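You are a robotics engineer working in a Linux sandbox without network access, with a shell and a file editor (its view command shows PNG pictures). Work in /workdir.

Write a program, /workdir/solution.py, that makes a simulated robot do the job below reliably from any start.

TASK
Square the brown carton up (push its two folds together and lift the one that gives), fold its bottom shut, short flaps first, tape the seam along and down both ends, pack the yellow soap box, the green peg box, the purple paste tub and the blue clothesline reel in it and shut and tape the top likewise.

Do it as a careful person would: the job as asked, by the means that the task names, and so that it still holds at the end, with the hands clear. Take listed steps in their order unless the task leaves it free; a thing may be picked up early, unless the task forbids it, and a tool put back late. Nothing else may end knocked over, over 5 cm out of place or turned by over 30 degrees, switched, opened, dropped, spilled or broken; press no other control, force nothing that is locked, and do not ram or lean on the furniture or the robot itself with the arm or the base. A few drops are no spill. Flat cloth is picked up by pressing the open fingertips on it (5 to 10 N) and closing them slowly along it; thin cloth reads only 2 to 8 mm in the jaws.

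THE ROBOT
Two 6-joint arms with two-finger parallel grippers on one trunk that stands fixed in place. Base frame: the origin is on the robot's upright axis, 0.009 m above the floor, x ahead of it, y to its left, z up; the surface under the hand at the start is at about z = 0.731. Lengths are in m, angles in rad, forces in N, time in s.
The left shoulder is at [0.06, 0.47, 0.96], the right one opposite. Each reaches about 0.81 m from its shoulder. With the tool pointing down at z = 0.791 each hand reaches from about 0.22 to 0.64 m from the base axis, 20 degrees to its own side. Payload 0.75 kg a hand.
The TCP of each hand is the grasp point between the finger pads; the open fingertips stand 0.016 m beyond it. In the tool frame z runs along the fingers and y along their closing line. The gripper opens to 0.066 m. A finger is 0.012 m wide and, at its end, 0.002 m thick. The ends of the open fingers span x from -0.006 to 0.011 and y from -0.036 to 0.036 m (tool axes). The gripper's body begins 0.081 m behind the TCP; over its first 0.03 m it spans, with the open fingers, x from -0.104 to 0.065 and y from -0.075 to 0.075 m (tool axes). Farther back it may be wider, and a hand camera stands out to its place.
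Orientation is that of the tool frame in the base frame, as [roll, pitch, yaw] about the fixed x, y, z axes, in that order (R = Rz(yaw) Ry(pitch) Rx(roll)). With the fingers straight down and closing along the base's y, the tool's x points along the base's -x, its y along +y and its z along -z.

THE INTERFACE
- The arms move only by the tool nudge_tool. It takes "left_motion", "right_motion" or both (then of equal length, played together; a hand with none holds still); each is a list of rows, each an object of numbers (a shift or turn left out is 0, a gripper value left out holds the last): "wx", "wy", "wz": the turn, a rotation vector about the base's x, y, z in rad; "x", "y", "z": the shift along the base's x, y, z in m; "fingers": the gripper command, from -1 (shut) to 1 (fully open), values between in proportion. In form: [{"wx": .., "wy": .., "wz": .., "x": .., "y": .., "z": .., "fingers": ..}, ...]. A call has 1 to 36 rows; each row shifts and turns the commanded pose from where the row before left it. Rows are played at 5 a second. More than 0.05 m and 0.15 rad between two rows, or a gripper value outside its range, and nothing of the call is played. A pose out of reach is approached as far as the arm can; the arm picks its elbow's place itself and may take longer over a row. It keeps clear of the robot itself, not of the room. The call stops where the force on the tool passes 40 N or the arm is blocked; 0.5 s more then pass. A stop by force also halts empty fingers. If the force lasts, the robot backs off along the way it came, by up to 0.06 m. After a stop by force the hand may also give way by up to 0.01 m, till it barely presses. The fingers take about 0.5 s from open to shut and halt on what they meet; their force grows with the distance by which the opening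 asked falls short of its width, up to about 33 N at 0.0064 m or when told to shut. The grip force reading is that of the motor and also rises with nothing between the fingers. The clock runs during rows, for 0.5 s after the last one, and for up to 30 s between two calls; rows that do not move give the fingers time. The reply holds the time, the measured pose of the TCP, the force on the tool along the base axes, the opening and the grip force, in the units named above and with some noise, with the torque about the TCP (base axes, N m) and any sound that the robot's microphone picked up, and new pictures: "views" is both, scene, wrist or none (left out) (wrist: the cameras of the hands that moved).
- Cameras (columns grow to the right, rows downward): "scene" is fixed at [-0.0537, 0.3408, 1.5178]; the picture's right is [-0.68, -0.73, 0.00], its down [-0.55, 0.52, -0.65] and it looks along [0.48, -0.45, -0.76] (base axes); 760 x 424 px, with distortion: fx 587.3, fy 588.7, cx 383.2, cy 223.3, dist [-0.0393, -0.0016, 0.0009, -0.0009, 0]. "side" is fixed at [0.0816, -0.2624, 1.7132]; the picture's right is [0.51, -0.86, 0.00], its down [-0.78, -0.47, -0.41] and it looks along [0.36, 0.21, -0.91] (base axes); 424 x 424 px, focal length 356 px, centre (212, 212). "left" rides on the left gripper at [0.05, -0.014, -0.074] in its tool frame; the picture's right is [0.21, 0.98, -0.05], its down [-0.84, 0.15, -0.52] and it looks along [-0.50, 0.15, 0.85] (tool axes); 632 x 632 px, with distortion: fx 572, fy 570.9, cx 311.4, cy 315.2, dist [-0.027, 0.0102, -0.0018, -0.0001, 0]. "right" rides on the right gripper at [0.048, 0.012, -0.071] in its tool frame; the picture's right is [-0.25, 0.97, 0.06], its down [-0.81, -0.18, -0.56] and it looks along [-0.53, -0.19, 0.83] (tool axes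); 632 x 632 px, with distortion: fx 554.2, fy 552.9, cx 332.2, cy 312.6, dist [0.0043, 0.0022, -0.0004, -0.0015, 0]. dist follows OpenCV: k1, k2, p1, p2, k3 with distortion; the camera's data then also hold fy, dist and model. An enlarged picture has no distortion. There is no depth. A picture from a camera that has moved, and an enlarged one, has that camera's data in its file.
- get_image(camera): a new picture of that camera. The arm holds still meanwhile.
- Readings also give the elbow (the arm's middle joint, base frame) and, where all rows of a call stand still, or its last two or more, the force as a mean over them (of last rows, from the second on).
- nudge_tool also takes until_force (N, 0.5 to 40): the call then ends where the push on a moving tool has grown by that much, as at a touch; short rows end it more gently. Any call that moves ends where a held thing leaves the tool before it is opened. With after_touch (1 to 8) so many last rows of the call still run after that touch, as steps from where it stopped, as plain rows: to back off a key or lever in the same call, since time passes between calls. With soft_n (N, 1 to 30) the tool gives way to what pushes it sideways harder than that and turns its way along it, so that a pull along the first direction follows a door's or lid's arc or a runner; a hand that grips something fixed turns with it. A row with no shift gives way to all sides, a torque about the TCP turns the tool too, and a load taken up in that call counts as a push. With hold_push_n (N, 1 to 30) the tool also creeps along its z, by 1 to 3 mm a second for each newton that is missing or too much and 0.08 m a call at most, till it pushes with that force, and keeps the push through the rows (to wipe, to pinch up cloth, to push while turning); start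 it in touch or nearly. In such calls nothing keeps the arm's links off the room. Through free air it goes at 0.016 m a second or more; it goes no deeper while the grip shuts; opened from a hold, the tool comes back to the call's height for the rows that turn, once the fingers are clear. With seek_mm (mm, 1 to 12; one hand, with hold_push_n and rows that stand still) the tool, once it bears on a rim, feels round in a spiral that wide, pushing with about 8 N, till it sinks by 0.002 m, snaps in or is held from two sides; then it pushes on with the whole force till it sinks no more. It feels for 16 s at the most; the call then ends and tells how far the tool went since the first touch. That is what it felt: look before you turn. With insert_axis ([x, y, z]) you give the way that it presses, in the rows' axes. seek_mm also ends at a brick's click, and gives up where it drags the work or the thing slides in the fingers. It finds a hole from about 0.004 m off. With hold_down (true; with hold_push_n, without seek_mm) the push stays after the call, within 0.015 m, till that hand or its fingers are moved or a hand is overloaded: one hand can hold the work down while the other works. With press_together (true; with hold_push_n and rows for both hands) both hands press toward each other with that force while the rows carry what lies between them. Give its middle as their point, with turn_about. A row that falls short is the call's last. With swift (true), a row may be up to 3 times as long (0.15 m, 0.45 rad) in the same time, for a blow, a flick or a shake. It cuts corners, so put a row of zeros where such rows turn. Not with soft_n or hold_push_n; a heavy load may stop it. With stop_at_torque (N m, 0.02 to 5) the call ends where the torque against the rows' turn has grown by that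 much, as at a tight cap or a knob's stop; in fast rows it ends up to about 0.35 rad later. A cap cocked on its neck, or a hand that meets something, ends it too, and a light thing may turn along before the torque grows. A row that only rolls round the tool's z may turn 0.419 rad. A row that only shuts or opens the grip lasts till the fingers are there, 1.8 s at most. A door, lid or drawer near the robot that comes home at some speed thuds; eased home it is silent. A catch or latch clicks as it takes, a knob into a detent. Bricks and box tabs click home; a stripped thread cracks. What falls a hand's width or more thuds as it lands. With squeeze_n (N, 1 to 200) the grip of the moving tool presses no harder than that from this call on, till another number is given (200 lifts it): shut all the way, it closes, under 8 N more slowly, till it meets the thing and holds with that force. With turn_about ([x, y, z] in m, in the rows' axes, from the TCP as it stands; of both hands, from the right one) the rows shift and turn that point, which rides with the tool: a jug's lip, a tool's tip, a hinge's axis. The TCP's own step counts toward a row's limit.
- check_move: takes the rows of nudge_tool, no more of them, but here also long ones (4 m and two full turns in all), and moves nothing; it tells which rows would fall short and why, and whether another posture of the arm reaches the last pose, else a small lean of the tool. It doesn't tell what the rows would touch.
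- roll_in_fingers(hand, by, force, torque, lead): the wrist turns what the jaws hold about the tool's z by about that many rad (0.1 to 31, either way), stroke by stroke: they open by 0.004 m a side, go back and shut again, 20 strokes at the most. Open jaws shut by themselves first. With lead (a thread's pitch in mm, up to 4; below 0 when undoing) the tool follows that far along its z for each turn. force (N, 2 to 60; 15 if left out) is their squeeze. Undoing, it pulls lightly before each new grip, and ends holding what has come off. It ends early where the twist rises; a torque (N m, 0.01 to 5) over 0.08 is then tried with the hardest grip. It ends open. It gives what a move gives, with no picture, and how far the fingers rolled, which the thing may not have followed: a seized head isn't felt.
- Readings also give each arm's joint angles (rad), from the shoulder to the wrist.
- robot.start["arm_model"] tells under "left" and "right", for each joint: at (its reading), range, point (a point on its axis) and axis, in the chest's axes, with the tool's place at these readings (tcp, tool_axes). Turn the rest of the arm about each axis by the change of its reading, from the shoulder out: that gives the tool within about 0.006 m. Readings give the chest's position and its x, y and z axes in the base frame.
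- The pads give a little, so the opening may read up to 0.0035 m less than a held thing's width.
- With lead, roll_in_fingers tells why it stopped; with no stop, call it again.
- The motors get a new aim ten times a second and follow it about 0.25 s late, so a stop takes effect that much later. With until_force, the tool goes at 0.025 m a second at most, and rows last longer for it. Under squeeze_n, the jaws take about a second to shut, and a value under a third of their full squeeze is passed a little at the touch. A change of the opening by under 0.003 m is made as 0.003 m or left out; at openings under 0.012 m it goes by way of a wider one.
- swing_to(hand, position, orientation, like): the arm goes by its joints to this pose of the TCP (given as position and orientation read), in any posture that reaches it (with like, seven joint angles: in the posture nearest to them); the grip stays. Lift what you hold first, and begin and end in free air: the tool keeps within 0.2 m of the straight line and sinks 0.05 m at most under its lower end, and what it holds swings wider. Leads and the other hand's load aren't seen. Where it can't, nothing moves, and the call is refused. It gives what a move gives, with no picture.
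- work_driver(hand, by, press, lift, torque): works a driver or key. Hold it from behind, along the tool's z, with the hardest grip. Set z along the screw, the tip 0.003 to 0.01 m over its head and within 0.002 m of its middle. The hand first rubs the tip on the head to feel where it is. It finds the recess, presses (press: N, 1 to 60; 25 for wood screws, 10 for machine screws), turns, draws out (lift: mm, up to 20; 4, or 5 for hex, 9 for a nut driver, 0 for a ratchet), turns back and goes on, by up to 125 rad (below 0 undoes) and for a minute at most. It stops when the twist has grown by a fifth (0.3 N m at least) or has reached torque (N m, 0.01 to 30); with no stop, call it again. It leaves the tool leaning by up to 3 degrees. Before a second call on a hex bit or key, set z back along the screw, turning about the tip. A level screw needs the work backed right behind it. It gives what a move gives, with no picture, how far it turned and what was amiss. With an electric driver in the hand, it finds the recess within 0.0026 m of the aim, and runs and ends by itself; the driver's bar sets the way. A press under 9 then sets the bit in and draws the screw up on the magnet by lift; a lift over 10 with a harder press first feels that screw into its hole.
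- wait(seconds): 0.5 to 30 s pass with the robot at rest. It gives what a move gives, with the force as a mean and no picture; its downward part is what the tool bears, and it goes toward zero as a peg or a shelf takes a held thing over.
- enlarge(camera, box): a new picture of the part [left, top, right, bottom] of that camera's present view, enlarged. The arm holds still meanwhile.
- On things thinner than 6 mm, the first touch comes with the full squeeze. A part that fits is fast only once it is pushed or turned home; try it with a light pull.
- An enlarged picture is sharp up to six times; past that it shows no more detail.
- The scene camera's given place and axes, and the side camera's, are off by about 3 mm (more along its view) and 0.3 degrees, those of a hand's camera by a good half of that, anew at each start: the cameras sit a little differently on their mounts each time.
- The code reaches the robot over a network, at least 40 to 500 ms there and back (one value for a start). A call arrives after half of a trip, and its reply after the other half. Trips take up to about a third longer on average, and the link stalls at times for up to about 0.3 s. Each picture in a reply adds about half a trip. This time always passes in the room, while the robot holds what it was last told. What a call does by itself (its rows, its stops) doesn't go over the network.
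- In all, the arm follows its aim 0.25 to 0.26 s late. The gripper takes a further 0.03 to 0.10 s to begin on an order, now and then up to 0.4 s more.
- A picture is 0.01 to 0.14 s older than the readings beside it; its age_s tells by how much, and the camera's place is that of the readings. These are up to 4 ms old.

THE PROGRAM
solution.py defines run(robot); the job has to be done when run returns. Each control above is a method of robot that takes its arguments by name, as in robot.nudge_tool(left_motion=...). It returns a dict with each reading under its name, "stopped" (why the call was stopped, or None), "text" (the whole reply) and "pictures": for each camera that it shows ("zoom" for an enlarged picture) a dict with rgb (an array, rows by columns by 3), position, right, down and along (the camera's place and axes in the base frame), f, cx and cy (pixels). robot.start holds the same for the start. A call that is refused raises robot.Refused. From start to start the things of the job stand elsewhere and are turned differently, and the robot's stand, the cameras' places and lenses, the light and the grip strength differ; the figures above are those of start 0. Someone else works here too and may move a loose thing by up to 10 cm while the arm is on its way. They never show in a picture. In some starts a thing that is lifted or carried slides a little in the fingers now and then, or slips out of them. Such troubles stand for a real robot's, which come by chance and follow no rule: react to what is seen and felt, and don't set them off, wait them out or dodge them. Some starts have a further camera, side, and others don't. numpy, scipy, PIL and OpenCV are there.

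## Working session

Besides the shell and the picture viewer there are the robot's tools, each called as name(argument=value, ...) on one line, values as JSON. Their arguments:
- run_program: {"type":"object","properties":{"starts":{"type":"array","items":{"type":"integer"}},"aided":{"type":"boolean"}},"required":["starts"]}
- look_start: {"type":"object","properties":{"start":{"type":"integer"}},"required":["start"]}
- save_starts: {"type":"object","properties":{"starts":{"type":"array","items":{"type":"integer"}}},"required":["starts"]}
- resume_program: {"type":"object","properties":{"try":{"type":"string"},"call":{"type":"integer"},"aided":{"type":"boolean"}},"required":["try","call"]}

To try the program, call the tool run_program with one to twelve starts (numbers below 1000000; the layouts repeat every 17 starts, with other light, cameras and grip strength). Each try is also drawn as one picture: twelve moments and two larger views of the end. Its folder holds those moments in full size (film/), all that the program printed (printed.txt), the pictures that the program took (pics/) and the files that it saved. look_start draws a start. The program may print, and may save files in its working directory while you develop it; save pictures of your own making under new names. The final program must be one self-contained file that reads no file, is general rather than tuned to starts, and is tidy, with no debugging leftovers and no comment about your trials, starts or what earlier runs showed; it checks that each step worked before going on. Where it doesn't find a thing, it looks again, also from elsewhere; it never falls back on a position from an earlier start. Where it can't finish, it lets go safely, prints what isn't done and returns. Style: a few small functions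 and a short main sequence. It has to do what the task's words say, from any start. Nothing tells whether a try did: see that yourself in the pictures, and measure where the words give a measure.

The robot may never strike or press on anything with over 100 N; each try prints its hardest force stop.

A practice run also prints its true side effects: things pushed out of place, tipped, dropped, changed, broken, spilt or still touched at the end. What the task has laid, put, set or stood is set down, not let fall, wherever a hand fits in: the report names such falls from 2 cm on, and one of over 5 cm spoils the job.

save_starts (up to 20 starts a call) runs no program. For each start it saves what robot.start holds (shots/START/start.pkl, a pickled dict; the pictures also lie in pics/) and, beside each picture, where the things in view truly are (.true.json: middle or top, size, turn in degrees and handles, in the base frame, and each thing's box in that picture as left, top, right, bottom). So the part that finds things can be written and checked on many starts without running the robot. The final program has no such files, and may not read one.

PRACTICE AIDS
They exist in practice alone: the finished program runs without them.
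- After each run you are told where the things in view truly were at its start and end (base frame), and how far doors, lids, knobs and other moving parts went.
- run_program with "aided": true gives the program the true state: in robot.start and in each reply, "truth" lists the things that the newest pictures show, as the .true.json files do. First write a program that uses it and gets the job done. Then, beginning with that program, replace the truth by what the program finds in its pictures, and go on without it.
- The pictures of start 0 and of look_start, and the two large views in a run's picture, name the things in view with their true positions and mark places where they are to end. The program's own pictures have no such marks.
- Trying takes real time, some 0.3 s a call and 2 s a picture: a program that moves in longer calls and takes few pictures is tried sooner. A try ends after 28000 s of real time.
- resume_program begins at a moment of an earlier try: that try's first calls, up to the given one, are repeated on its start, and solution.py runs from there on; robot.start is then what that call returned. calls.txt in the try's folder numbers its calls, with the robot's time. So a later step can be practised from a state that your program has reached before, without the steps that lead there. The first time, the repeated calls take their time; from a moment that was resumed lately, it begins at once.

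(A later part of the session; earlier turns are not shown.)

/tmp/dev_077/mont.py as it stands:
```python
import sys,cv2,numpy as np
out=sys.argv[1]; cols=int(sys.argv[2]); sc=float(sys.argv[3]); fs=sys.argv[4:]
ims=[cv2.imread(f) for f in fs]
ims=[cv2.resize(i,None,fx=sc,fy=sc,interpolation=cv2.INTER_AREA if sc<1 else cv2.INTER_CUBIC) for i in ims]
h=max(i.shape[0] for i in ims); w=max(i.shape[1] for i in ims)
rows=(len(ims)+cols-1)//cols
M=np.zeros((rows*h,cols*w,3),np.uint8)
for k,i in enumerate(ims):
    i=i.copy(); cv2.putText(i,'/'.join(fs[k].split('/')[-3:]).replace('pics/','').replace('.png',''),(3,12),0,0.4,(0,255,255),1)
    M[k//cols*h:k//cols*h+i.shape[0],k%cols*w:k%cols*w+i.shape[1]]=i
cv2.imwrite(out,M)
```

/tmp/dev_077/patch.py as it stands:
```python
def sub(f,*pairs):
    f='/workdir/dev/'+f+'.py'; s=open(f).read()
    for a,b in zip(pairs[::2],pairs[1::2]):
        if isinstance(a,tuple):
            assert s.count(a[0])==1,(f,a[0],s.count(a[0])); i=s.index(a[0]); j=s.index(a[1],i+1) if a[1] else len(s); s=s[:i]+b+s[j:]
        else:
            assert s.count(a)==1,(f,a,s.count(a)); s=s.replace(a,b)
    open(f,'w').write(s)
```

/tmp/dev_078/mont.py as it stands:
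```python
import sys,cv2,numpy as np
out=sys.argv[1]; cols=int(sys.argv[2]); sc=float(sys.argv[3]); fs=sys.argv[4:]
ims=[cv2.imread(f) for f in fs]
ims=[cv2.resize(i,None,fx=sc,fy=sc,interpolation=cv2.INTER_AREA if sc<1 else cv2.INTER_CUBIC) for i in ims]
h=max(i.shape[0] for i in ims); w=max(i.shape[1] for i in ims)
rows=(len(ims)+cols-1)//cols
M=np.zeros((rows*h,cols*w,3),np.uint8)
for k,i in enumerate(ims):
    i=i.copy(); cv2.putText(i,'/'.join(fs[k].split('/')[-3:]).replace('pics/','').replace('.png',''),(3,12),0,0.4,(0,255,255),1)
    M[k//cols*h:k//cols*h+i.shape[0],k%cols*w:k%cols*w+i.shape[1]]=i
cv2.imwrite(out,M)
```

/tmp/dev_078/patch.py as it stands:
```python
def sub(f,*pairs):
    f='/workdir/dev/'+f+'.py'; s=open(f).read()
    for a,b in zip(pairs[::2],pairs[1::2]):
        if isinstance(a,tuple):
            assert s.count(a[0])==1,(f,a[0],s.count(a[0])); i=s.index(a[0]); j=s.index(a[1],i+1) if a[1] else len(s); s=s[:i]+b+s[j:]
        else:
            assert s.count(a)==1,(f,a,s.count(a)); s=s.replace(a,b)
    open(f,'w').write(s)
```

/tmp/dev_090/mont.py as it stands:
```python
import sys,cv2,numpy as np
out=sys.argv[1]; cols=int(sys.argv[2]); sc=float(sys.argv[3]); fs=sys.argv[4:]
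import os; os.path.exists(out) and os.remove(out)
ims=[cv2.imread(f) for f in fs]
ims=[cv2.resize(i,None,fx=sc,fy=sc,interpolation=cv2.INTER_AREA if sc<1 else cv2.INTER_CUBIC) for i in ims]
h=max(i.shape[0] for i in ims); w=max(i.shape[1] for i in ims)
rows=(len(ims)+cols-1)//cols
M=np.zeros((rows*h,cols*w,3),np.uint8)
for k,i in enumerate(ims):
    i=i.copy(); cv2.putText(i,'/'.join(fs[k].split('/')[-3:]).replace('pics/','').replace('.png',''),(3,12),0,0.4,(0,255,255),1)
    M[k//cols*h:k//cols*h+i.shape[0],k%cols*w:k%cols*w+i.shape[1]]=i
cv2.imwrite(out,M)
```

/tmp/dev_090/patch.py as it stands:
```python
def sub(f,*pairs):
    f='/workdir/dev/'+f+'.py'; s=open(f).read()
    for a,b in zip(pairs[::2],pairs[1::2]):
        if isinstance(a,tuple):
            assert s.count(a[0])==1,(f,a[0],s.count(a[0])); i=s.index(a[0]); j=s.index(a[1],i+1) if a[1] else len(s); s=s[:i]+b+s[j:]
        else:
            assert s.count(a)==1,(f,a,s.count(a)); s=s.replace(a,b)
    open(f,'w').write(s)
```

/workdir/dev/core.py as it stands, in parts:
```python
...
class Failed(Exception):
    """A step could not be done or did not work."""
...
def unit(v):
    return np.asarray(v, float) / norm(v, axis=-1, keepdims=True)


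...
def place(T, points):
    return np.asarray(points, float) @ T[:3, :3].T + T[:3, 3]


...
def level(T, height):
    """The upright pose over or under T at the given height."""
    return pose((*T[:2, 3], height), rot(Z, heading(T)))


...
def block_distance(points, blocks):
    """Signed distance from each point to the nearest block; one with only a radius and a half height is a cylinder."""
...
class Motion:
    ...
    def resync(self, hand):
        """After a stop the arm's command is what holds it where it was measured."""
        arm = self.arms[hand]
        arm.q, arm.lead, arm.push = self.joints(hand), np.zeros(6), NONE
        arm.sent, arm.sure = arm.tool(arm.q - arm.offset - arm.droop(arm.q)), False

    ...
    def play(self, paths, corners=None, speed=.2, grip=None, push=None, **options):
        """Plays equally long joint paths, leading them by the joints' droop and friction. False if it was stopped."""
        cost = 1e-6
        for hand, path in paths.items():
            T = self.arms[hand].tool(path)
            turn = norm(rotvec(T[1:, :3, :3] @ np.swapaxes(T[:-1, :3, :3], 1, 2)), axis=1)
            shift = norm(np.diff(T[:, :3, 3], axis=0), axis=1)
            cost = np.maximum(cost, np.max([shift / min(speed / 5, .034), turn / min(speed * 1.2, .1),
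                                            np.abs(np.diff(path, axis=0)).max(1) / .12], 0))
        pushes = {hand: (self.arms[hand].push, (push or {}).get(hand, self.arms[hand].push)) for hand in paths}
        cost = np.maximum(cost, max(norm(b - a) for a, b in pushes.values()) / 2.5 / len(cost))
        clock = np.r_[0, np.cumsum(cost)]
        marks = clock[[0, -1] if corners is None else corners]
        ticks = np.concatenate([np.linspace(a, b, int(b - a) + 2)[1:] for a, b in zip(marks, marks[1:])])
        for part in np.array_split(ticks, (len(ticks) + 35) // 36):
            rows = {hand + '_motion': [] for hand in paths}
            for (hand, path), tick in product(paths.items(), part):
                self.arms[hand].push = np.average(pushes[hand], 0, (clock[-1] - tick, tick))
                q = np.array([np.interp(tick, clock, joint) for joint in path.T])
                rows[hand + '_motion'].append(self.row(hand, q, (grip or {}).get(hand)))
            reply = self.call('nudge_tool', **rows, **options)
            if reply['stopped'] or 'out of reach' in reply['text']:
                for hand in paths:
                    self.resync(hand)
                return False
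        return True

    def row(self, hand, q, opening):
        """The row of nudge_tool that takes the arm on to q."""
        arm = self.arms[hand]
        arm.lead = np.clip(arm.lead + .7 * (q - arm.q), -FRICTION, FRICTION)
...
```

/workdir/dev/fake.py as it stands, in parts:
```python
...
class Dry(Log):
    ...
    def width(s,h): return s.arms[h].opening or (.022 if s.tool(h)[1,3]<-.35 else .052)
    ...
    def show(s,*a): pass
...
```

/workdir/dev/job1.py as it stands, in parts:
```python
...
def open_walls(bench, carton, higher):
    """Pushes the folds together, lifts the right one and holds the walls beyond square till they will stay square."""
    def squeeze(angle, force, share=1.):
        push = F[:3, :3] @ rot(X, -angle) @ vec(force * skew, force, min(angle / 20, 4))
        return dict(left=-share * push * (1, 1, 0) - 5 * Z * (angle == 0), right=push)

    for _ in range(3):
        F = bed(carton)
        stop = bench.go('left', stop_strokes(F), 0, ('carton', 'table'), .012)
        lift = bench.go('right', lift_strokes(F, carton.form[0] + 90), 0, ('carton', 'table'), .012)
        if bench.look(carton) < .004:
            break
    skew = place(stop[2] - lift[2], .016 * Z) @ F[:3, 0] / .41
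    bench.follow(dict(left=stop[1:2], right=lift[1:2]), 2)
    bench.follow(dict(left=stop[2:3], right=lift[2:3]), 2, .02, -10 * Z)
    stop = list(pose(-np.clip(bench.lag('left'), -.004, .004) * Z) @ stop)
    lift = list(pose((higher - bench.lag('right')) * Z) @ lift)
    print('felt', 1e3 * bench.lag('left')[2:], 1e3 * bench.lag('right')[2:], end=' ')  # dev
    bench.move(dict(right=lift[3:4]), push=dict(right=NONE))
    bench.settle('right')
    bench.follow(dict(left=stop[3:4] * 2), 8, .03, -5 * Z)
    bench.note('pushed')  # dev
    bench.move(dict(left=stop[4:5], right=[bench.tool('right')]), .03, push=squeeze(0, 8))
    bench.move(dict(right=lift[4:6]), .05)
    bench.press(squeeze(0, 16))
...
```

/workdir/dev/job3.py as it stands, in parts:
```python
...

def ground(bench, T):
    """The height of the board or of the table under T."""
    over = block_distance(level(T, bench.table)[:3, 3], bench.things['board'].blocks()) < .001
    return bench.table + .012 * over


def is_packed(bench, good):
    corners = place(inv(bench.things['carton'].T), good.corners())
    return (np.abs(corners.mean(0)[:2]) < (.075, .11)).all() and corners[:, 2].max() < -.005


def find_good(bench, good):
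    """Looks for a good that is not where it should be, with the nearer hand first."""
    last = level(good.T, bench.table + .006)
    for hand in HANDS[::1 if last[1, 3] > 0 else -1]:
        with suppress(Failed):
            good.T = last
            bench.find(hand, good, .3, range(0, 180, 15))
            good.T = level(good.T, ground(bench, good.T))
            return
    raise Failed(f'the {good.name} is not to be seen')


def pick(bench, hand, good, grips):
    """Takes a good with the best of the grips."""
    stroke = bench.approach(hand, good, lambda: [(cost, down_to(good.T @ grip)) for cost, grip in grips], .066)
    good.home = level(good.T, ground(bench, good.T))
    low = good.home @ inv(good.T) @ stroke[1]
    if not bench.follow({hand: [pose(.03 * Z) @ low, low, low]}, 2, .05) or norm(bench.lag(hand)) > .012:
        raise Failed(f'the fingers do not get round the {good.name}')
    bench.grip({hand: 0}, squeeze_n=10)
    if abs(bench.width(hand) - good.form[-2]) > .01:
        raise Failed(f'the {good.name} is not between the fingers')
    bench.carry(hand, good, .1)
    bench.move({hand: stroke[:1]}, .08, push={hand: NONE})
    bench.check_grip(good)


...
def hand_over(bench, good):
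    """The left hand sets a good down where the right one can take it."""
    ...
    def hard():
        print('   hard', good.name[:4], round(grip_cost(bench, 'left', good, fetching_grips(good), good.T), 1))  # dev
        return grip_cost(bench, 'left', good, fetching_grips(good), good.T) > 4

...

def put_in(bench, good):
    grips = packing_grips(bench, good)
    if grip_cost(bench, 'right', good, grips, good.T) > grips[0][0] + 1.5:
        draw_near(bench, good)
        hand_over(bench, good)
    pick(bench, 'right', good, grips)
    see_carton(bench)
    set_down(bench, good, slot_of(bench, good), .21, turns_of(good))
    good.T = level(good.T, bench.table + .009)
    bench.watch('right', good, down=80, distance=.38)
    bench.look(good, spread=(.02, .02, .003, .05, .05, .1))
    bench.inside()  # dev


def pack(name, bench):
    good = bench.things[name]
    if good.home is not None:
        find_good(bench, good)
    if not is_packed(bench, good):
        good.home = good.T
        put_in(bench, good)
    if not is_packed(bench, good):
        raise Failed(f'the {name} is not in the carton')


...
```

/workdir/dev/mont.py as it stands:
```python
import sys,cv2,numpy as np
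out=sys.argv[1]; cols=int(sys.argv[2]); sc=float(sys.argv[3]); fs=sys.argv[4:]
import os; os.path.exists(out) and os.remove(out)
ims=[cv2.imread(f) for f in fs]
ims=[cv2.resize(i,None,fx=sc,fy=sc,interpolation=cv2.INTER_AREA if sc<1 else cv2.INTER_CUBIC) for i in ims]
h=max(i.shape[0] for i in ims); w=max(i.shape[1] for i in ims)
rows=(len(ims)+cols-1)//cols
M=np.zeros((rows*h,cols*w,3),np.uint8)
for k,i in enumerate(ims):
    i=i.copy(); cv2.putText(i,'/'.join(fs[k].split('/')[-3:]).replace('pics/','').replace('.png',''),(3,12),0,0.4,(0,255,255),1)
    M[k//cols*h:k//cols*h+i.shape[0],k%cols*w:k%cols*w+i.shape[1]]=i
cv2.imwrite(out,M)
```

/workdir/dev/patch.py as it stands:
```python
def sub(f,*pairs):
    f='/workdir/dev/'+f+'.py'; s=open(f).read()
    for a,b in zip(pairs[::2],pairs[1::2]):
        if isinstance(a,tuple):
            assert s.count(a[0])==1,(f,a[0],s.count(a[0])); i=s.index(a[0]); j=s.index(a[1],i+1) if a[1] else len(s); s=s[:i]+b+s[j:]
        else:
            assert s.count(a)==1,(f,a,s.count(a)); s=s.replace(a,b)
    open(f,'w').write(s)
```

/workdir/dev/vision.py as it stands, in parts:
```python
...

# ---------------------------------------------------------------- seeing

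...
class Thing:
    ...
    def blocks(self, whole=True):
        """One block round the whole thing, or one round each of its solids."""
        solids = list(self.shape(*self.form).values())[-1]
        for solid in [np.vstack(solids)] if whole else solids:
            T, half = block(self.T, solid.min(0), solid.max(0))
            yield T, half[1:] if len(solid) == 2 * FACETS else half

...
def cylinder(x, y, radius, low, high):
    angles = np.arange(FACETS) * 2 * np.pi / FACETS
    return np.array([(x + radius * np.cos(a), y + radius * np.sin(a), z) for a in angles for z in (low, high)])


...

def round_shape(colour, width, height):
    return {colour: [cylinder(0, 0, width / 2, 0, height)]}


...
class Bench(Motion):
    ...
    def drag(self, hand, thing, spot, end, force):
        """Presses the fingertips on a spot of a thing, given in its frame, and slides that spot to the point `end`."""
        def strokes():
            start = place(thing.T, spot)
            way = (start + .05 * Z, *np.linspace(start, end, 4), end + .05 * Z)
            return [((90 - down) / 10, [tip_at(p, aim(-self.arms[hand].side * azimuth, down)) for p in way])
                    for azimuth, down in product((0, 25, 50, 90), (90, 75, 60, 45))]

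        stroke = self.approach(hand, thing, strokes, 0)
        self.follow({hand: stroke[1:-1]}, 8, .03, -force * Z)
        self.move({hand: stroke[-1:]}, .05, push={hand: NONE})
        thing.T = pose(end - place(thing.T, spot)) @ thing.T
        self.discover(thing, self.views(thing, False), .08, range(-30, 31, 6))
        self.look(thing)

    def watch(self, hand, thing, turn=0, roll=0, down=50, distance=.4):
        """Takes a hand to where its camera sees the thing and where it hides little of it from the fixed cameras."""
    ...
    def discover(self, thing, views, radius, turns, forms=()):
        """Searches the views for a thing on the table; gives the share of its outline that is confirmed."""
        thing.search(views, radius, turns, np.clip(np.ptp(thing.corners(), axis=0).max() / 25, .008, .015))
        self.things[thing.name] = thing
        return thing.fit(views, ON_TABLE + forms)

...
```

resume_program(try="088_start23", call=542, aided=true)

```text
start 23: the program ran to its end; ended at 1377 s after 82 calls; force stops 0; side effects: parcel pegs was dropped, not set down; green peg box was let fall 7 cm into its place; picture: runs/096_start23/film.png
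truly, at the start (base frame, m): brown carton middle [0.413, 0.004, 0.74], turned -94.0 degrees; yellow soap box middle [0.679, 0.199, 0.767], turned 80.0 degrees; brown carton inside top [0.368, 0.007, 0.827], turned -94.0 degrees; green peg box middle [0.605, 0.246, 0.769], turned -109.0 degrees; purple paste tub middle [0.51, 0.189, 0.768], turned 122.0 degrees; blue clothesline reel middle [0.516, 0.292, 0.769], turned -163.0 degrees; brown carton front bottom flap middle [0.319, 0.01, 0.74], turned to -0.1 degrees (shut 90.0, open 0.0); brown carton left bottom flap middle [0.326, 0.045, 0.747], turned to 0.1 degrees (shut 90.0, open 0.0); brown carton left wall middle [0.415, 0.039, 0.747], turned to 2.0 degrees (shut 90.0, open 0.0); brown carton back bottom flap middle [0.307, -0.159, 0.75], turned to 0.1 degrees (shut 90.0, open 0.0); brown carton back wall middle [0.401, -0.166, 0.75], turned to 178.0 degrees (shut 90.0, open 0.0); brown carton right bottom flap middle [0.308, -0.194, 0.743], turned to -0.1 degrees (shut 90.0, open 0.0); brown carton right wall middle [0.398, -0.201, 0.743], turned to 2.0 degrees (shut 90.0, open 0.0); brown carton front top flap middle [0.506, -0.003, 0.74], turned to -0.1 degrees (shut 90.0, open 0.0); brown carton left top flap middle [0.505, 0.032, 0.747], turned to 0.1 degrees (shut 90.0, open 0.0); brown carton back top flap middle [0.494, -0.172, 0.75], turned to 0.1 degrees (shut 90.0, open 0.0)
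truly, at the end (base frame, m): brown carton middle [0.48, -0.177, 0.791], turned -71.0 degrees; yellow soap box middle [0.625, 0.211, 0.779], turned 79.0 degrees; brown carton inside top [0.398, -0.204, 0.746], turned -71.0 degrees; green peg box middle [0.574, 0.218, 0.769], turned -101.0 degrees; purple paste tub middle [0.51, 0.189, 0.768], turned 122.0 degrees; blue clothesline reel middle [0.516, 0.293, 0.769], turned -163.0 degrees; brown carton right top flap middle [0.438, -0.322, 0.881], turned to 0.0 degrees (shut 90.0, open 0.0); goods board middle [0.602, 0.23, 0.744], turned 73.0 degrees; brown carton right wall middle [0.438, -0.322, 0.791], turned to 88.3 degrees (shut 90.0, open 0.0); brown carton right bottom flap middle [0.423, -0.282, 0.745], turned to 90.8 degrees (shut 90.0, open 0.0); brown carton back top flap middle [0.317, -0.237, 0.885], turned to 0.0 degrees (shut 90.0, open 0.0); brown carton front top flap middle [0.479, -0.177, 0.885], turned to 1.3 degrees (shut 90.0, open 0.0); brown carton back wall middle [0.317, -0.237, 0.791], turned to 91.7 degrees (shut 90.0, open 0.0); brown carton back bottom flap middle [0.358, -0.223, 0.74], turned to 90.2 degrees (shut 90.0, open 0.0); brown carton front bottom flap middle [0.439, -0.191, 0.74], turned to 90.1 degrees (shut 90.0, open 0.0); brown carton left top flap middle [0.36, -0.091, 0.881], turned to 0.1 degrees (shut 90.0, open 0.0)
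truly, parts that move: brown carton front bottom flap turns from 90 (shut) to 0 (open) degrees: -0.1 at the start, -0.1 to 90.3 on the way, 90.1 at the end; brown carton left bottom flap turns from 90 (shut) to 0 (open) degrees: 0.1 at the start, 0.1 to 100.3 on the way, 89.9 at the end; brown carton left wall turns from 90 (shut) to 0 (open) degrees: 2 at the start, 2 to 135 on the way, 88.3 at the end; brown carton back bottom flap turns from 90 (shut) to 0 (open) degrees: 0.1 at the start, -11.9 to 90.3 on the way, 90.2 at the end; brown carton back wall turns from 90 (shut) to 0 (open) degrees: 178 at the start, 45 to 178 on the way, 91.7 at the end; brown carton right bottom flap turns from 90 (shut) to 0 (open) degrees: -0.1 at the start, -0.1 to 154.9 on the way, 90.8 at the end; brown carton right wall turns from 90 (shut) to 0 (open) degrees: 2 at the start, 2 to 135 on the way, 88.3 at the end; brown carton front top flap turns from 90 (shut) to 0 (open) degrees: -0.1 at the start, -0.1 to 1.9 on the way, 1.3 at the end
!! 562 the peg box is not in the hand ['pack:157', 'put_in:140', 'draw_near:131', 'hand_over:116', 'set_down:83', 'check_grip:78', 'check_grip:535']
!! 622 the soap box is not as expected ['pack:157', 'put_in:140', 'draw_near:134', 'drag:457', 'look:75', 'look:513']
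FAILED 624 packing the soap box
```

```bash
cd /workdir; dev/l 096 | head -120
```

```text
hard soap 10.8
place peg bo [360.   0.] 0 4.6 [0.  2.4 2.2]
550 peg bo q0.93 (607 242)71 err (2 -4 0) 0 (1 2 1)
559 held(-1 2 30)a-2 w51 peg bo q0.75 (609 244)69 err (4 -2 -3) -2 (1 2 1)
[560] stopped in row 5 (left hand): the held thing left the tool
!! 562 the peg box is not in the hand ['pack:157', 'put_in:140', 'draw_near:131', 'hand_over:116', 'set_down:83', 'check_grip:78', 'check_grip:535']
hard soap inf
575 soap b q0.78 (679 190)-102 err (0 -9 0) -2 (1 2 3)
586 soap b q0.80 (679 195)-101 err (0 -4 0) -1 (1 2 3)
hard soap 10.1
590 soap b q0.83 (681 190)-100 err (2 -9 0) 0 (1 2 3)
604 soap b q0.50 (655 195)-101 err (15 -11 -8) -1 (1 2 3)
hard soap 4.3
608 soap b q0.65 (652 202)-101 err (12 -4 -8) -1 (1 2 3)
622 soap b q0.46 (637 196)-103 err (12 -15 -12) -2 (1 2 3)
!! 622 the soap box is not as expected ['pack:157', 'put_in:140', 'draw_near:134', 'drag:457', 'look:75', 'look:513']
FAILED 624 packing the soap box
```

```bash
cd /workdir; sed -n '550,564p' runs/096_start23/calls.txt | cut -c1-260; ls runs/096_start23; python3 dev/mont.py pics/m.png 1 0.8 runs/096_start23/look{559,575,604,622}.jpg; grep -l "left the tool" runs/*/log.txt
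```

```text
550 1290.6 s get_image
551 1292.7 s nudge_tool
552 1294.2 s nudge_tool
553 1295.2 s nudge_tool
554 1297.4 s nudge_tool
555 1299.2 s nudge_tool
556 1299.5 s enlarge
557 1300.0 s enlarge
558 1300.5 s get_image
559 1301.0 s get_image
560 1304.1 s nudge_tool
561 1306.7 s nudge_tool
562 1307.7 s swing_to
563 1309.2 s nudge_tool
564 1310.8 s nudge_tool
calls.txt
film
film.png
log.txt
look550.jpg
look559.jpg
look575.jpg
look586.jpg
look590.jpg
look604.jpg
look608.jpg
look622.jpg
pics
printed.txt
solution.py
runs/082_start18/log.txt
runs/082_start19/log.txt
runs/086_start20/log.txt
runs/088_start20/log.txt
runs/088_start21/log.txt
runs/088_start24/log.txt
runs/096_start23/log.txt
```

View /workdir/pics/m.png

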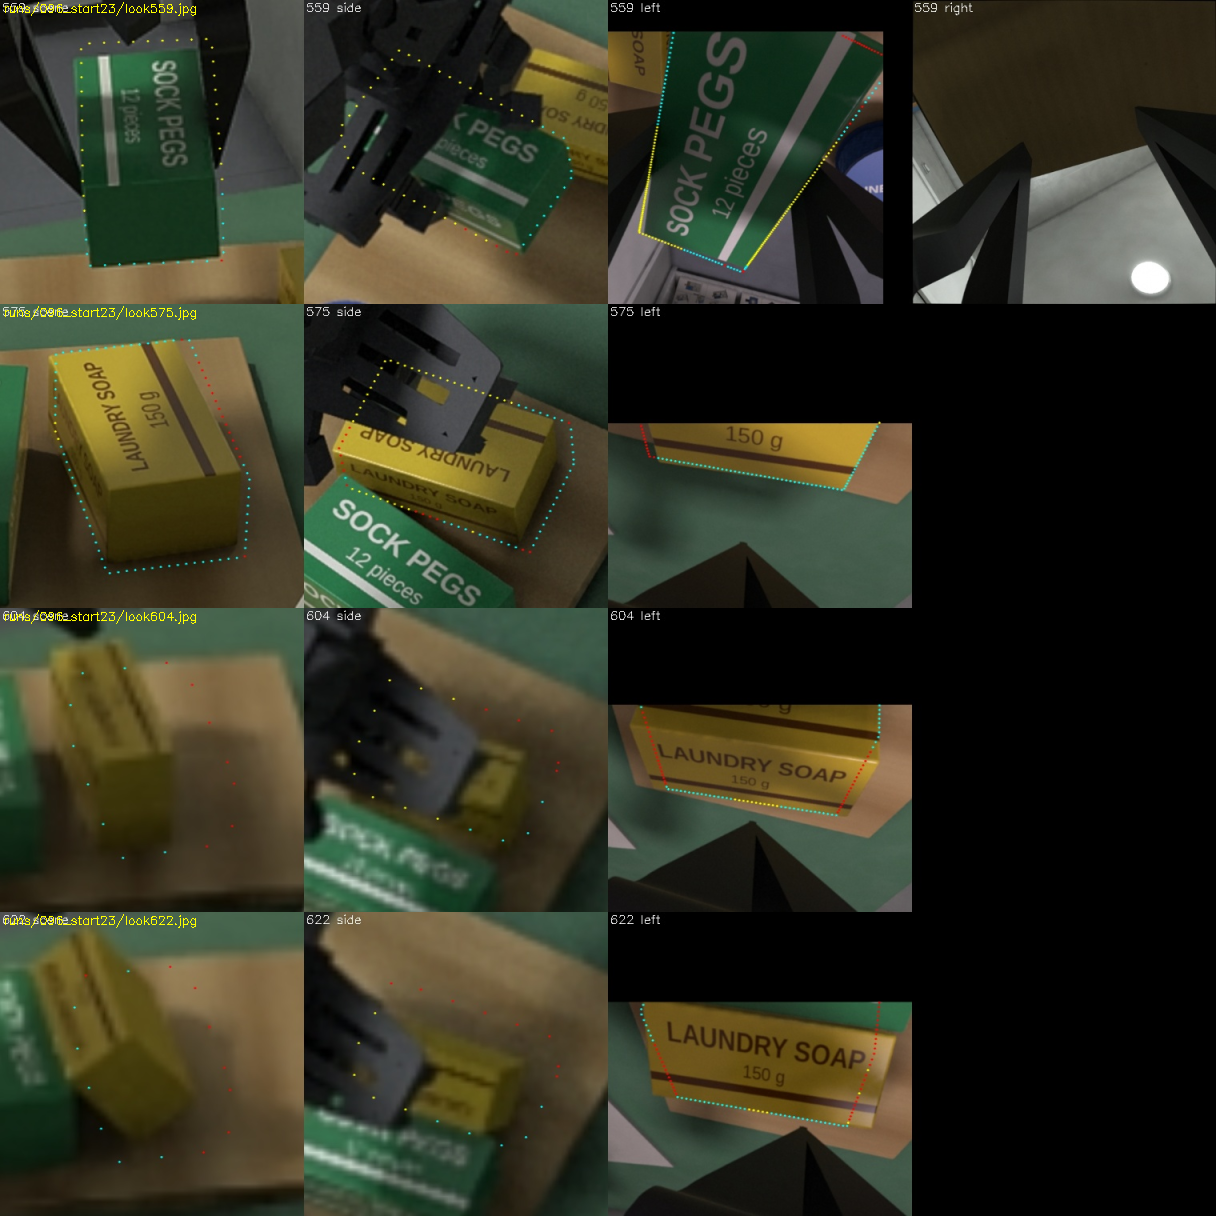

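```bash
cd /workdir; for r in 082_start18 082_start19 086_start20 088_start20 088_start21 088_start24; do echo $r; grep -B1 -A1 "left the tool" runs/$r/log.txt | cut -c1-150; done; grep -h -E "held.*(soap|peg|paste|clothe)" runs/088*/log.txt | wc -l; grep -h -E "held.*(peg)" runs/088*/log.txt | cut -c1-100
```

```text
082_start18
   138 look carton q0.78 (381 -208)20 err (-6 2 2) r(-0 -0 -0) -1/-2 1/1 95/83 1/0 59/58
[150] stopped in row 2 (right hand): the held thing left the tool
   154 deep (389 -211 880) y20 t(0 0) -2 2 90 0 152 lag (-3 2 -7) (-1 5 -2)
--
   440 held(-0 -1 31)a-3 w48 peg bo q0.52 (358 -4)-0 err (-8 1 1) -3 (2 3 6)
[442] stopped in row 3 (left hand): the held thing left the tool
   453 look peg bo q0.68 (358 -4)-1 err (-10 4 3) 0 (2 3 6)
082_start19
   769 look carton q0.95 (364 -236)8 err (-4 1 -0) r(-0 0 -0) 3/2 0/0 95/93 -1/-1 57/57
[781] stopped in row 3 (right hand): the held thing left the tool
   785 deep (367 -235 801) y8 t(0 0) 2 0 93 -1 152 lag (9 4 -2) (-2 -1 -3)
086_start20
   359 go right 90 of 135 0.2 (-23 31 63 -3 86 109)
[360] stopped in row 20 (right hand): the held thing left the tool
   361 al29 tw-12 el-0 h(-79 -14 15) F16 w0.0 (1 -1 -0) lag (0 0 0) s0.29
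088_start20
   198 look carton q0.93 (374 -240)16 err (4 2 -2) r(-0 0 0) -1/-1 1/1 95/101 -0/1 55/58
[211] stopped in row 1 (right hand): the held thing left the tool
   212 deep (369 -237 871) y16 t(0 -0) -2 1 101 1 153 lag (5 1 4) (0 0 0)
--
   743 look carton q0.96 (395 -241)12 err (3 2 -3) r(0 0 0) 3/2 0/0 95/95 0/1 55/59
[757] stopped in row 1 (right hand): the held thing left the tool
   758 deep (391 -241 787) y12 t(-0 -0) 2 0 96 1 154 lag (5 2 -3) (0 0 0)
--
   975 look gun q0.59 (432 -610)43 err (1 0 -4)(1 -2 -4)
[982] stopped in row 10 (right hand): the held thing left the tool
!! 982 the gun is not in the hand ['tape_top:382', 'tape:279', 'take_gun:193', 'hold_gun:170', 'check_grip:74', 'check_grip:504']
088_start21
   324 look carton q0.88 (388 -148)29 err (-4 3 2) r(-0 0 0) -0/0 -1/-2 95/100 0/0 60/60
[336] stopped in row 2 (right hand): the held thing left the tool
   340 deep (392 -146 873) y30 t(0 0) -1 -2 100 0 153 lag (-1 1 5) (-1 -1 -2)
--
   930 look carton q0.96 (422 -184)22 err (-5 3 2) r(-0 -0 -0) 1/1 0/-0 95/80 0/1 59/58
[942] stopped in row 2 (right hand): the held thing left the tool
   946 deep (429 -191 789) y22 t(0 -0) 1 1 82 1 153 lag (-4 6 -16) (-1 7 -4)
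088_start24
   145 look carton q0.90 (388 -248)16 err (0 -5 -3) r(-0 0 -1) -2/-2 2/1 96/102 -1/0 57/57
[157] stopped in row 2 (right hand): the held thing left the tool
   161 deep (389 -239 886) y18 t(0 0) -2 1 101 0 152 lag (4 1 3) (-2 -1 -2)
--
   670 look carton q0.88 (395 -241)11 err (-2 -3 0) r(-0 0 -0) 3/2 2/-0 95/94 1/0 55/55
[682] stopped in row 3 (right hand): the held thing left the tool
   686 deep (398 -238 802) y12 t(0 0) 2 -0 94 0 150 lag (6 3 -3) (-2 3 -4)
82
   532 held(1 1 25)a-28 w54 peg bo q0.41 (595 159)101 err (4 -0 -5) -1 (-2 -3 -5)
   537 held(0 -2 25)a-29 w54 peg bo q0.52 (354 -6)152 err (4 -1 -2) 1 (-2 -3 -5)
   559 held(3 0 27)a-22 w54 peg bo q0.82 (357 -3)148 err (3 -0 -3) -1 (-2 -3 -5)
   569 held(3 3 27)a-22 w54 peg bo q0.90 (424 -172)-78 err (3 3 -1) -1 (-2 -3 -5)
   709 held(1 0 30)a1 w53 peg bo q0.77 (456 282)110 err (-4 2 0) -1 (-2 -2 -3)
   714 held(-4 -1 29)a1 w53 peg bo q0.69 (356 38)-180 err (-7 2 2) 0 (-2 -2 -3)
   737 held(9 1 25)a-21 w53 peg bo q0.66 (363 43)179 err (-4 2 3) -1 (-2 -2 -3)
   747 held(5 -1 28)a-23 w53 peg bo q0.77 (444 -109)-67 err (-5 5 2) 0 (-2 -2 -3)
   516 held(5 3 30)a1 w50 peg bo q0.94 (563 212)143 err (3 5 2) 0 (1 -0 1)
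   521 held(2 2 32)a1 w50 peg bo q0.92 (357 -0)149 err (2 3 2) -0 (1 -0 1)
   544 held(6 3 31)a-22 w50 peg bo q0.85 (360 -1)151 err (3 5 -1) 0 (1 -0 1)
   554 held(6 0 32)a-22 w50 peg bo q0.87 (423 -169)-77 err (3 5 1) 0 (1 -0 1)
   451 held(5 2 27)a-30 w54 peg bo q0.15 (568 101)97 err (3 -11 -6) -4 (-1 -2 -3)
   458 held(-1 1 25)a-29 w53 peg bo q0.37 (350 -4)180 err (3 -2 -2) -0 (-1 -2 -3)
   481 held(1 1 27)a-24 w53 peg bo q0.76 (362 3)-180 err (2 -3 -2) -1 (-1 -2 -3)
   491 held(2 2 24)a-22 w53 peg bo q0.82 (425 -170)-77 err (-1 -2 0) -1 (-1 -2 -3)
   499 held(6 1 28)a-0 w51 peg bo q0.85 (509 221)113 err (-1 3 -1) -1 (-0 -0 -2)
   504 held(4 2 28)a0 w51 peg bo q0.48 (359 -4)1 err (-2 0 0) -0 (-0 -0 -2)
   527 held(-1 2 26)a22 w51 peg bo q0.73 (362 -2)-1 err (-1 -0 -0) -1 (-0 -0 -2)
   537 held(-1 1 26)a21 w51 peg bo q0.69 (414 -146)108 err (-1 2 2) 0 (-0 -0 -2)
```

```bash
cd /workdir/dev; cat > p.py <<'E'
from patch import sub
sub('core',
"""                for hand in paths:
                    self.resync(hand)
                return False
        return True

    def row""","""                for hand in paths:
                    self.resync(hand)
                if 'left the tool' in reply['text'] and any(self.arms[hand].mass and self.width(hand) < .012 for hand in paths):
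                    raise Failed('a thing has slipped out of the fingers')
                return False
        return True

    def row""")
sub('vision',
("def round_shape","GOODS = "),
'''def round_shape(colour, width, height, *lies):
    drum = cylinder(0, 0, width / 2, 0, height)
    return {colour: [drum[:, (0, 2, 1)] + (0, -height / 2, width / 2) if lies else drum]}


''',
'''Presses the fingertips on a spot of a thing, given in its frame, and slides that spot to the point `end`.''',
'''Sets the fingertips on or behind a thing, at a spot given in its frame, and draws them to the point `end`.''',
"(90, 75, 60, 45))]","(90, 75, 60, 45, 35))]")
sub('job3',
("def ground","def is_packed"),
'''def ground(bench, T):
    """The height of the board, of the carton's bottom or of the table under T."""
    return bench.table + max(height * (block_distance(level(T, bench.table)[:3, 3], bench.things[name].blocks()) < .004)
                             for name, height in (('board', .012), ('carton', .009)))


''',
("def find_good","def pick"),
'''def find_good(bench, good):
    """Looks for a good that may have fallen, also onto its side, with the nearer hand first."""
    def fitted(sizes):
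        good.T, good.form = last, form[sizes]
        bench.discover(good, views, .3, range(0, 180, 15))
        good.T = level(good.T, ground(bench, good.T))
        return good.fit(views, ON_TABLE), good.T, good.form

    last, form = level(good.T, bench.table + .006), good.form
    faces = ([0, 1, 2], [0, 2, 1]) if 'box' in good.name else ([0, 1], [0, 1, 0])
    for (turn, down), hand in product(((0, 70), (35, 50)), HANDS[::1 if last[1, 3] > 0 else -1]):
        bench.watch(hand, good, turn, down=down)
        views = bench.views(good, False)
        sure, good.T, good.form = max(map(fitted, faces), key=lambda seen: seen[0])
        bench.show(good, f'found {sure:.2f}')  # dev
        if sure > SURE:
            return
        good.T, good.form = last, form
    raise Failed(f'the {good.name} is not to be seen')


''',
("    for _ in range(3):\n        top = place","def put_in"),
'''    for _ in range(3):
        middle, way = place(good.T, .018 * Z), .048 * unit((bench.arms['left'].shoulder - good.T[:3, 3]) * (1, 1, 0))
        for other in map(bench.things.get, GOODS):
            if other is not good and block_distance(middle + way, other.blocks()) < .04 and hard():
                hand_over(bench, other)
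        if not hard():
            return
        bench.drag('left', good, place(inv(good.T), middle - way), middle + .2 * way, 0)


''',
("    good = bench.things[name]\n    if good.home","# ------------"),
'''    """A good has a home from when it is first touched till it is seen in the carton; so long it may be anywhere."""
    for good in map(bench.things.get, GOODS):
        if good.home is not None:
            find_good(bench, good)
    good = bench.things[name]
    if not is_packed(bench, good):
        good.home = good.T
        put_in(bench, good)
    if not is_packed(bench, good):
        raise Failed(f'the {name} is not in the carton')
    good.home = None


''')
E
python3 p.py; ./stub 10 3 0; grep -n "left the tool" -A3 ../runs/096_start23/printed.txt | head
```

```text
(no output)
```

resume_program(try="088_start23", call=542, aided=true)

```text
start 23: the program ran to its end; ended at 1831 s after 345 calls; force stops 0; side effects: none; picture: runs/097_start23/film.png
truly, at the start (base frame, m): brown carton middle [0.413, 0.004, 0.74], turned -94.0 degrees; yellow soap box middle [0.679, 0.199, 0.767], turned 80.0 degrees; brown carton inside top [0.368, 0.007, 0.827], turned -94.0 degrees; green peg box middle [0.605, 0.246, 0.769], turned -109.0 degrees; purple paste tub middle [0.51, 0.189, 0.768], turned 122.0 degrees; blue clothesline reel middle [0.516, 0.292, 0.769], turned -163.0 degrees; brown carton front bottom flap middle [0.319, 0.01, 0.74], turned to -0.1 degrees (shut 90.0, open 0.0); brown carton left bottom flap middle [0.326, 0.045, 0.747], turned to 0.1 degrees (shut 90.0, open 0.0); brown carton left wall middle [0.415, 0.039, 0.747], turned to 2.0 degrees (shut 90.0, open 0.0); brown carton back bottom flap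 middle [0.307, -0.159, 0.75], turned to 0.1 degrees (shut 90.0, open 0.0); brown carton back wall middle [0.401, -0.166, 0.75], turned to 178.0 degrees (shut 90.0, open 0.0); brown carton right bottom flap middle [0.308, -0.194, 0.743], turned to -0.1 degrees (shut 90.0, open 0.0); brown carton right wall middle [0.398, -0.201, 0.743], turned to 2.0 degrees (shut 90.0, open 0.0); brown carton front top flap middle [0.506, -0.003, 0.74], turned to -0.1 degrees (shut 90.0, open 0.0); brown carton left top flap middle [0.505, 0.032, 0.747], turned to 0.1 degrees (shut 90.0, open 0.0); brown carton back top flap middle [0.494, -0.172, 0.75], turned to 0.1 degrees (shut 90.0, open 0.0)
truly, at the end (base frame, m): brown carton middle [0.484, -0.181, 0.791], turned -74.0 degrees; yellow soap box middle [0.339, -0.16, 0.762], turned 106.0 degrees; brown carton inside top [0.4, -0.204, 0.746], turned -74.0 degrees; green peg box middle [0.425, -0.138, 0.764], turned -74.0 degrees; purple paste tub middle [0.454, -0.217, 0.762], turned 77.0 degrees; blue clothesline reel middle [0.364, -0.232, 0.763], turned 131.0 degrees; brown carton back top flap middle [0.317, -0.233, 0.885], turned to -0.5 degrees (shut 90.0, open 0.0); brown carton right top flap middle [0.434, -0.324, 0.881], turned to 0.0 degrees (shut 90.0, open 0.0); brown carton front top flap middle [0.483, -0.181, 0.885], turned to 0.4 degrees (shut 90.0, open 0.0); brown carton left top flap middle [0.367, -0.09, 0.881], turned to 0.1 degrees (shut 90.0, open 0.0); brown carton back wall middle [0.318, -0.233, 0.791], turned to 91.7 degrees (shut 90.0, open 0.0); brown carton right wall middle [0.434, -0.324, 0.791], turned to 88.3 degrees (shut 90.0, open 0.0); brown carton back bottom flap middle [0.359, -0.221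, 0.74], turned to 90.1 degrees (shut 90.0, open 0.0); brown carton right bottom flap middle [0.421, -0.283, 0.744], turned to 89.8 degrees (shut 90.0, open 0.0); brown carton left wall middle [0.367, -0.09, 0.791], turned to 88.3 degrees (shut 90.0, open 0.0); brown carton front bottom flap middle [0.442, -0.193, 0.74], turned to 90.1 degrees (shut 90.0, open 0.0)
truly, parts that move: brown carton front bottom flap turns from 90 (shut) to 0 (open) degrees: -0.1 at the start, -0.1 to 90.1 on the way, 90.1 at the end; brown carton left bottom flap turns from 90 (shut) to 0 (open) degrees: 0.1 at the start, 0.1 to 89.9 on the way, 89.8 at the end; brown carton left wall turns from 90 (shut) to 0 (open) degrees: 2 at the start, 2 to 88.3 on the way, 88.3 at the end; brown carton back bottom flap turns from 90 (shut) to 0 (open) degrees: 0.1 at the start, 0.1 to 90.2 on the way, 90.1 at the end; brown carton back wall turns from 90 (shut) to 0 (open) degrees: 178 at the start, 91.7 to 178 on the way, 91.7 at the end; brown carton right bottom flap turns from 90 (shut) to 0 (open) degrees: -0.1 at the start, -0.1 to 90.8 on the way, 89.8 at the end; brown carton right wall turns from 90 (shut) to 0 (open) degrees: 2 at the start, 2 to 88.3 on the way, 88.3 at the end; brown carton front top flap turns from 90 (shut) to 0 (open) degrees: -0.1 at the start, -0.1 to 1.3 on the way, 0.4 at the end
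!! 782 the clothesline reel is not in the hand ['pack:167', 'put_in:149', 'hand_over:125', 'set_down:92', 'check_grip:78', 'check_grip:536']
!! 813 the clothesline reel is not in the hand ['pack:167', 'put_in:149', 'hand_over:125', 'set_down:92', 'check_grip:78', 'check_grip:536']
```

```bash
cd /workdir; dev/l 097 | head -120
```

```text
hard soap 10.8
place peg bo [360.   0.] 0 4.6 [0.  2.4 2.2]
550 peg bo q0.92 (608 242)71 err (3 -4 0) 0 (1 2 1)
559 held(-2 2 30)a-2 w51 peg bo q0.74 (610 244)69 err (3 -2 -4) -2 (1 2 1)
564 held(1 2 30)a-2 w51 peg bo q0.71 (358 0)0 err (1 -4 -2) -2 (1 2 1)
hard soap 8.2
577 soap b q0.79 (680 196)83 err (1 -3 0) 3 (1 2 3)
586 soap b q0.91 (624 219)78 err (1 -3 0) -3 (1 2 3)
hard soap 2.2
place soap b [320.  80.] 30 4.8 [0.  2.3 2.2]
591 soap b q0.96 (626 217)81 err (3 -5 0) 0 (1 2 3)
600 held(-2 3 29)a0 w50 soap b q0.81 (628 220)80 err (4 -1 -2) -1 (1 2 3)
605 held(1 1 29)a0 w50 soap b q0.85 (318 78)30 err (2 -2 1) -1 (1 2 3)
621 soap b q0.91 (316 79)31 err (-2 -3 -1) 0 (1 2 3)
630 held(-5 2 31)a14 w48 soap b q0.91 (321 78)31 err (1 -4 0) 0 (1 2 3)
633 carton q0.99 (398 -211)18 err (-1 -5 1) r(0 0 0) 2/2 2/1 2/0 1/0 1/nan
639 held(-5 2 34)a14 w48 soap b q0.83 (336 -162)108 err (-1 -2 -1) -1 (1 2 3)
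655 soap b q0.88 (340 -163)108 err (-1 -3 1) 0 (1 2 3)
soap(-46 62 -79)t0
== 655 done: packing the soap box
660 found 0.81 peg bo q0.58 (358 1)2 err (0 -3 0) 0 (1 2 1)
665 peg bo q0.85 (356 0)2 err (-2 -4 0) 0 (1 2 1)
674 held(-6 -1 32)a23 w49 peg bo q0.85 (359 0)1 err (0 -2 -3) 0 (1 2 1)
677 carton q0.98 (404 -210)17 err (0 -4 1) r(0 0 0) 2/2 1/0 2/0 1/0 1/0
684 held(-5 0 33)a24 w49 peg bo q0.84 (430 -141)107 err (1 -3 -2) -1 (1 2 1)
702 peg bo q0.64 (424 -140)108 err (-2 -3 1) 1 (1 2 1)
soap(-46 63 -79)t0 peg (42 60 -77)t0
== 702 done: packing the peg box
hard past 0.1
place paste  [360.   0.] 90 1.3 [0.  1.2 0.1]
707 paste  q0.92 (511 185)148 err (1 -4 1) 26 (3 1 1)
716 held(0 3 31)a1 w46 paste  q0.59 (513 188)148 err (2 -4 -2) 26 (3 1 1)
721 held(1 1 33)a-3 w46 paste  q0.74 (359 1)90 err (2 -4 -3) 27 (3 1 1)
735 paste  q0.72 (358 3)90 err (0 -1 1) 27 (3 1 1)
744 held(-2 0 33)a-6 w46 paste  q0.55 (355 10)90 err (-1 0 -5) 27 (3 1 1)
747 carton q0.99 (404 -210)18 err (0 -4 1) r(0 0 0) 2/2 2/0 2/0 0/0 1/nan
752 held(-4 1 33)a-7 w46 paste  q0.56 (452 -214)107 err (0 1 -4) 26 (3 1 1)
768 paste  q0.96 (451 -221)108 err (-1 -2 3) 32 (3 1 1)
soap(-46 62 -79)t0 peg (41 60 -77)t0 past(48 -24 -79)t7
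== 768 done: packing the paste tub
hard clot 0.0
place clothe [360.   0.] 0 1.5 [0.  1.4 0.1]
772 clothe q0.78 (521 289)132 err (5 -4 -1) 25 (-1 -2 -2)
[777] stopped in row 5 (left hand): the held thing left the tool
780 held(0 0 31)a-1 w40 clothe q0.18 (521 289)132 err (2 -10 71) 26 (-1 -2 -2)
!! 782 the clothesline reel is not in the hand ['pack:167', 'put_in:149', 'hand_over:125', 'set_down:92', 'check_grip:78', 'check_grip:536']
791 found 0.88 clothe q0.84 (524 304)120 err (5 5 -1) 14 (-1 -2 -2)
hard clot 0.0
place clothe [360.   0.] 60 1.5 [0.  1.5 0. ]
797 clothe q0.93 (520 294)120 err (1 -5 0) 14 (-1 -2 -2)
802 clothe q0.85 (520 295)120 err (1 -4 0) 14 (-1 -2 -2)
[807] stopped in row 5 (left hand): the held thing left the tool
811 held(1 1 30)a0 w36 clothe q0.06 (522 294)120 err (9 -6 72) 15 (-1 -2 -2)
!! 813 the clothesline reel is not in the hand ['pack:167', 'put_in:149', 'hand_over:125', 'set_down:92', 'check_grip:78', 'check_grip:536']
823 found 0.89 clothe q0.79 (519 304)-150 err (6 4 -1) 15 (-1 -2 -2)
hard clot 0.0
place clothe [360.   0.] 90 1.6 [0.  1.5 0.1]
828 clothe q0.83 (513 296)-150 err (0 -4 -1) 15 (-1 -2 -2)
837 held(1 -1 27)a-3 w56 clothe q0.67 (514 292)-151 err (1 -4 1) 14 (-1 -2 -2)
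842 held(2 -3 26)a-4 w56 clothe q0.77 (358 -1)89 err (0 -2 2) 13 (-1 -2 -2)
855 clothe q0.89 (361 1)90 err (0 -3 -1) 13 (-1 -2 -2)
864 held(-3 -1 20)a-2 w56 clothe q0.72 (362 1)89 err (-2 -3 2) 12 (-1 -2 -2)
867 carton q0.98 (399 -213)16 err (0 -4 1) r(0 0 0) 2/2 2/0 2/0 -1/0 1/nan
872 held(-2 0 21)a-1 w56 clothe q0.55 (358 -241)138 err (-2 -3 1) 15 (-1 -2 -2)
887 clothe q0.88 (364 -235)139 err (0 -3 2) 8 (-1 -2 -2)
soap(-47 62 -79)t0 peg (42 60 -77)t0 clot(-42 -14 -78)t4 past(48 -24 -79)t7
== 887 done: packing the clothesline reel
```

```bash
cd /workdir; grep -h -E "held.*(clothe)" runs/08[2-8]*/log.txt | cut -c1-75 | awk '{print $1,$2,$3,$4,$5}' | paste - - - - ; python3 dev/mont.py pics/m.png 1 0.8 runs/097_start23/look{772,780,837,864}.jpg
```

```text
561 held(3 3 26)a-27 w53	565 held(3 2 26)a-27 w53	587 held(0 2 26)a-1 w53	595 held(-0 2 27)a-1 w53
691 held(-1 -0 29)a-9 w57	695 held(-1 1 28)a-8 w57	716 held(-0 1 25)a-2 w57	724 held(-0 0 27)a-1 w57
588 held(-0 1 32)a0 w53	592 held(-0 1 32)a0 w53	614 held(1 2 32)a0 w53	622 held(1 1 32)a1 w53
662 held(1 0 30)a0 w53	666 held(-0 -0 30)a0 w53	689 held(2 1 29)a-1 w53	697 held(1 -0 29)a-1 w53
849 held(-3 -1 28)a-4 w57	854 held(-4 1 27)a-3 w57	876 held(1 2 24)a-1 w57	885 held(2 4 26)a-1 w57
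657 held(3 -1 27)a-26 w56	661 held(1 -1 26)a-25 w56	683 held(1 -2 28)a-0 w56	692 held(3 0 31)a-1 w56
587 held(2 2 27)a-46 w51	591 held(0 2 26)a-47 w51	614 held(1 1 29)a1 w51	622 held(1 2 31)a1 w51
631 held(3 -2 30)a1 w54	635 held(2 1 29)a1 w54	657 held(-2 0 28)a0 w54	665 held(-3 -3 31)a-0 w54
```

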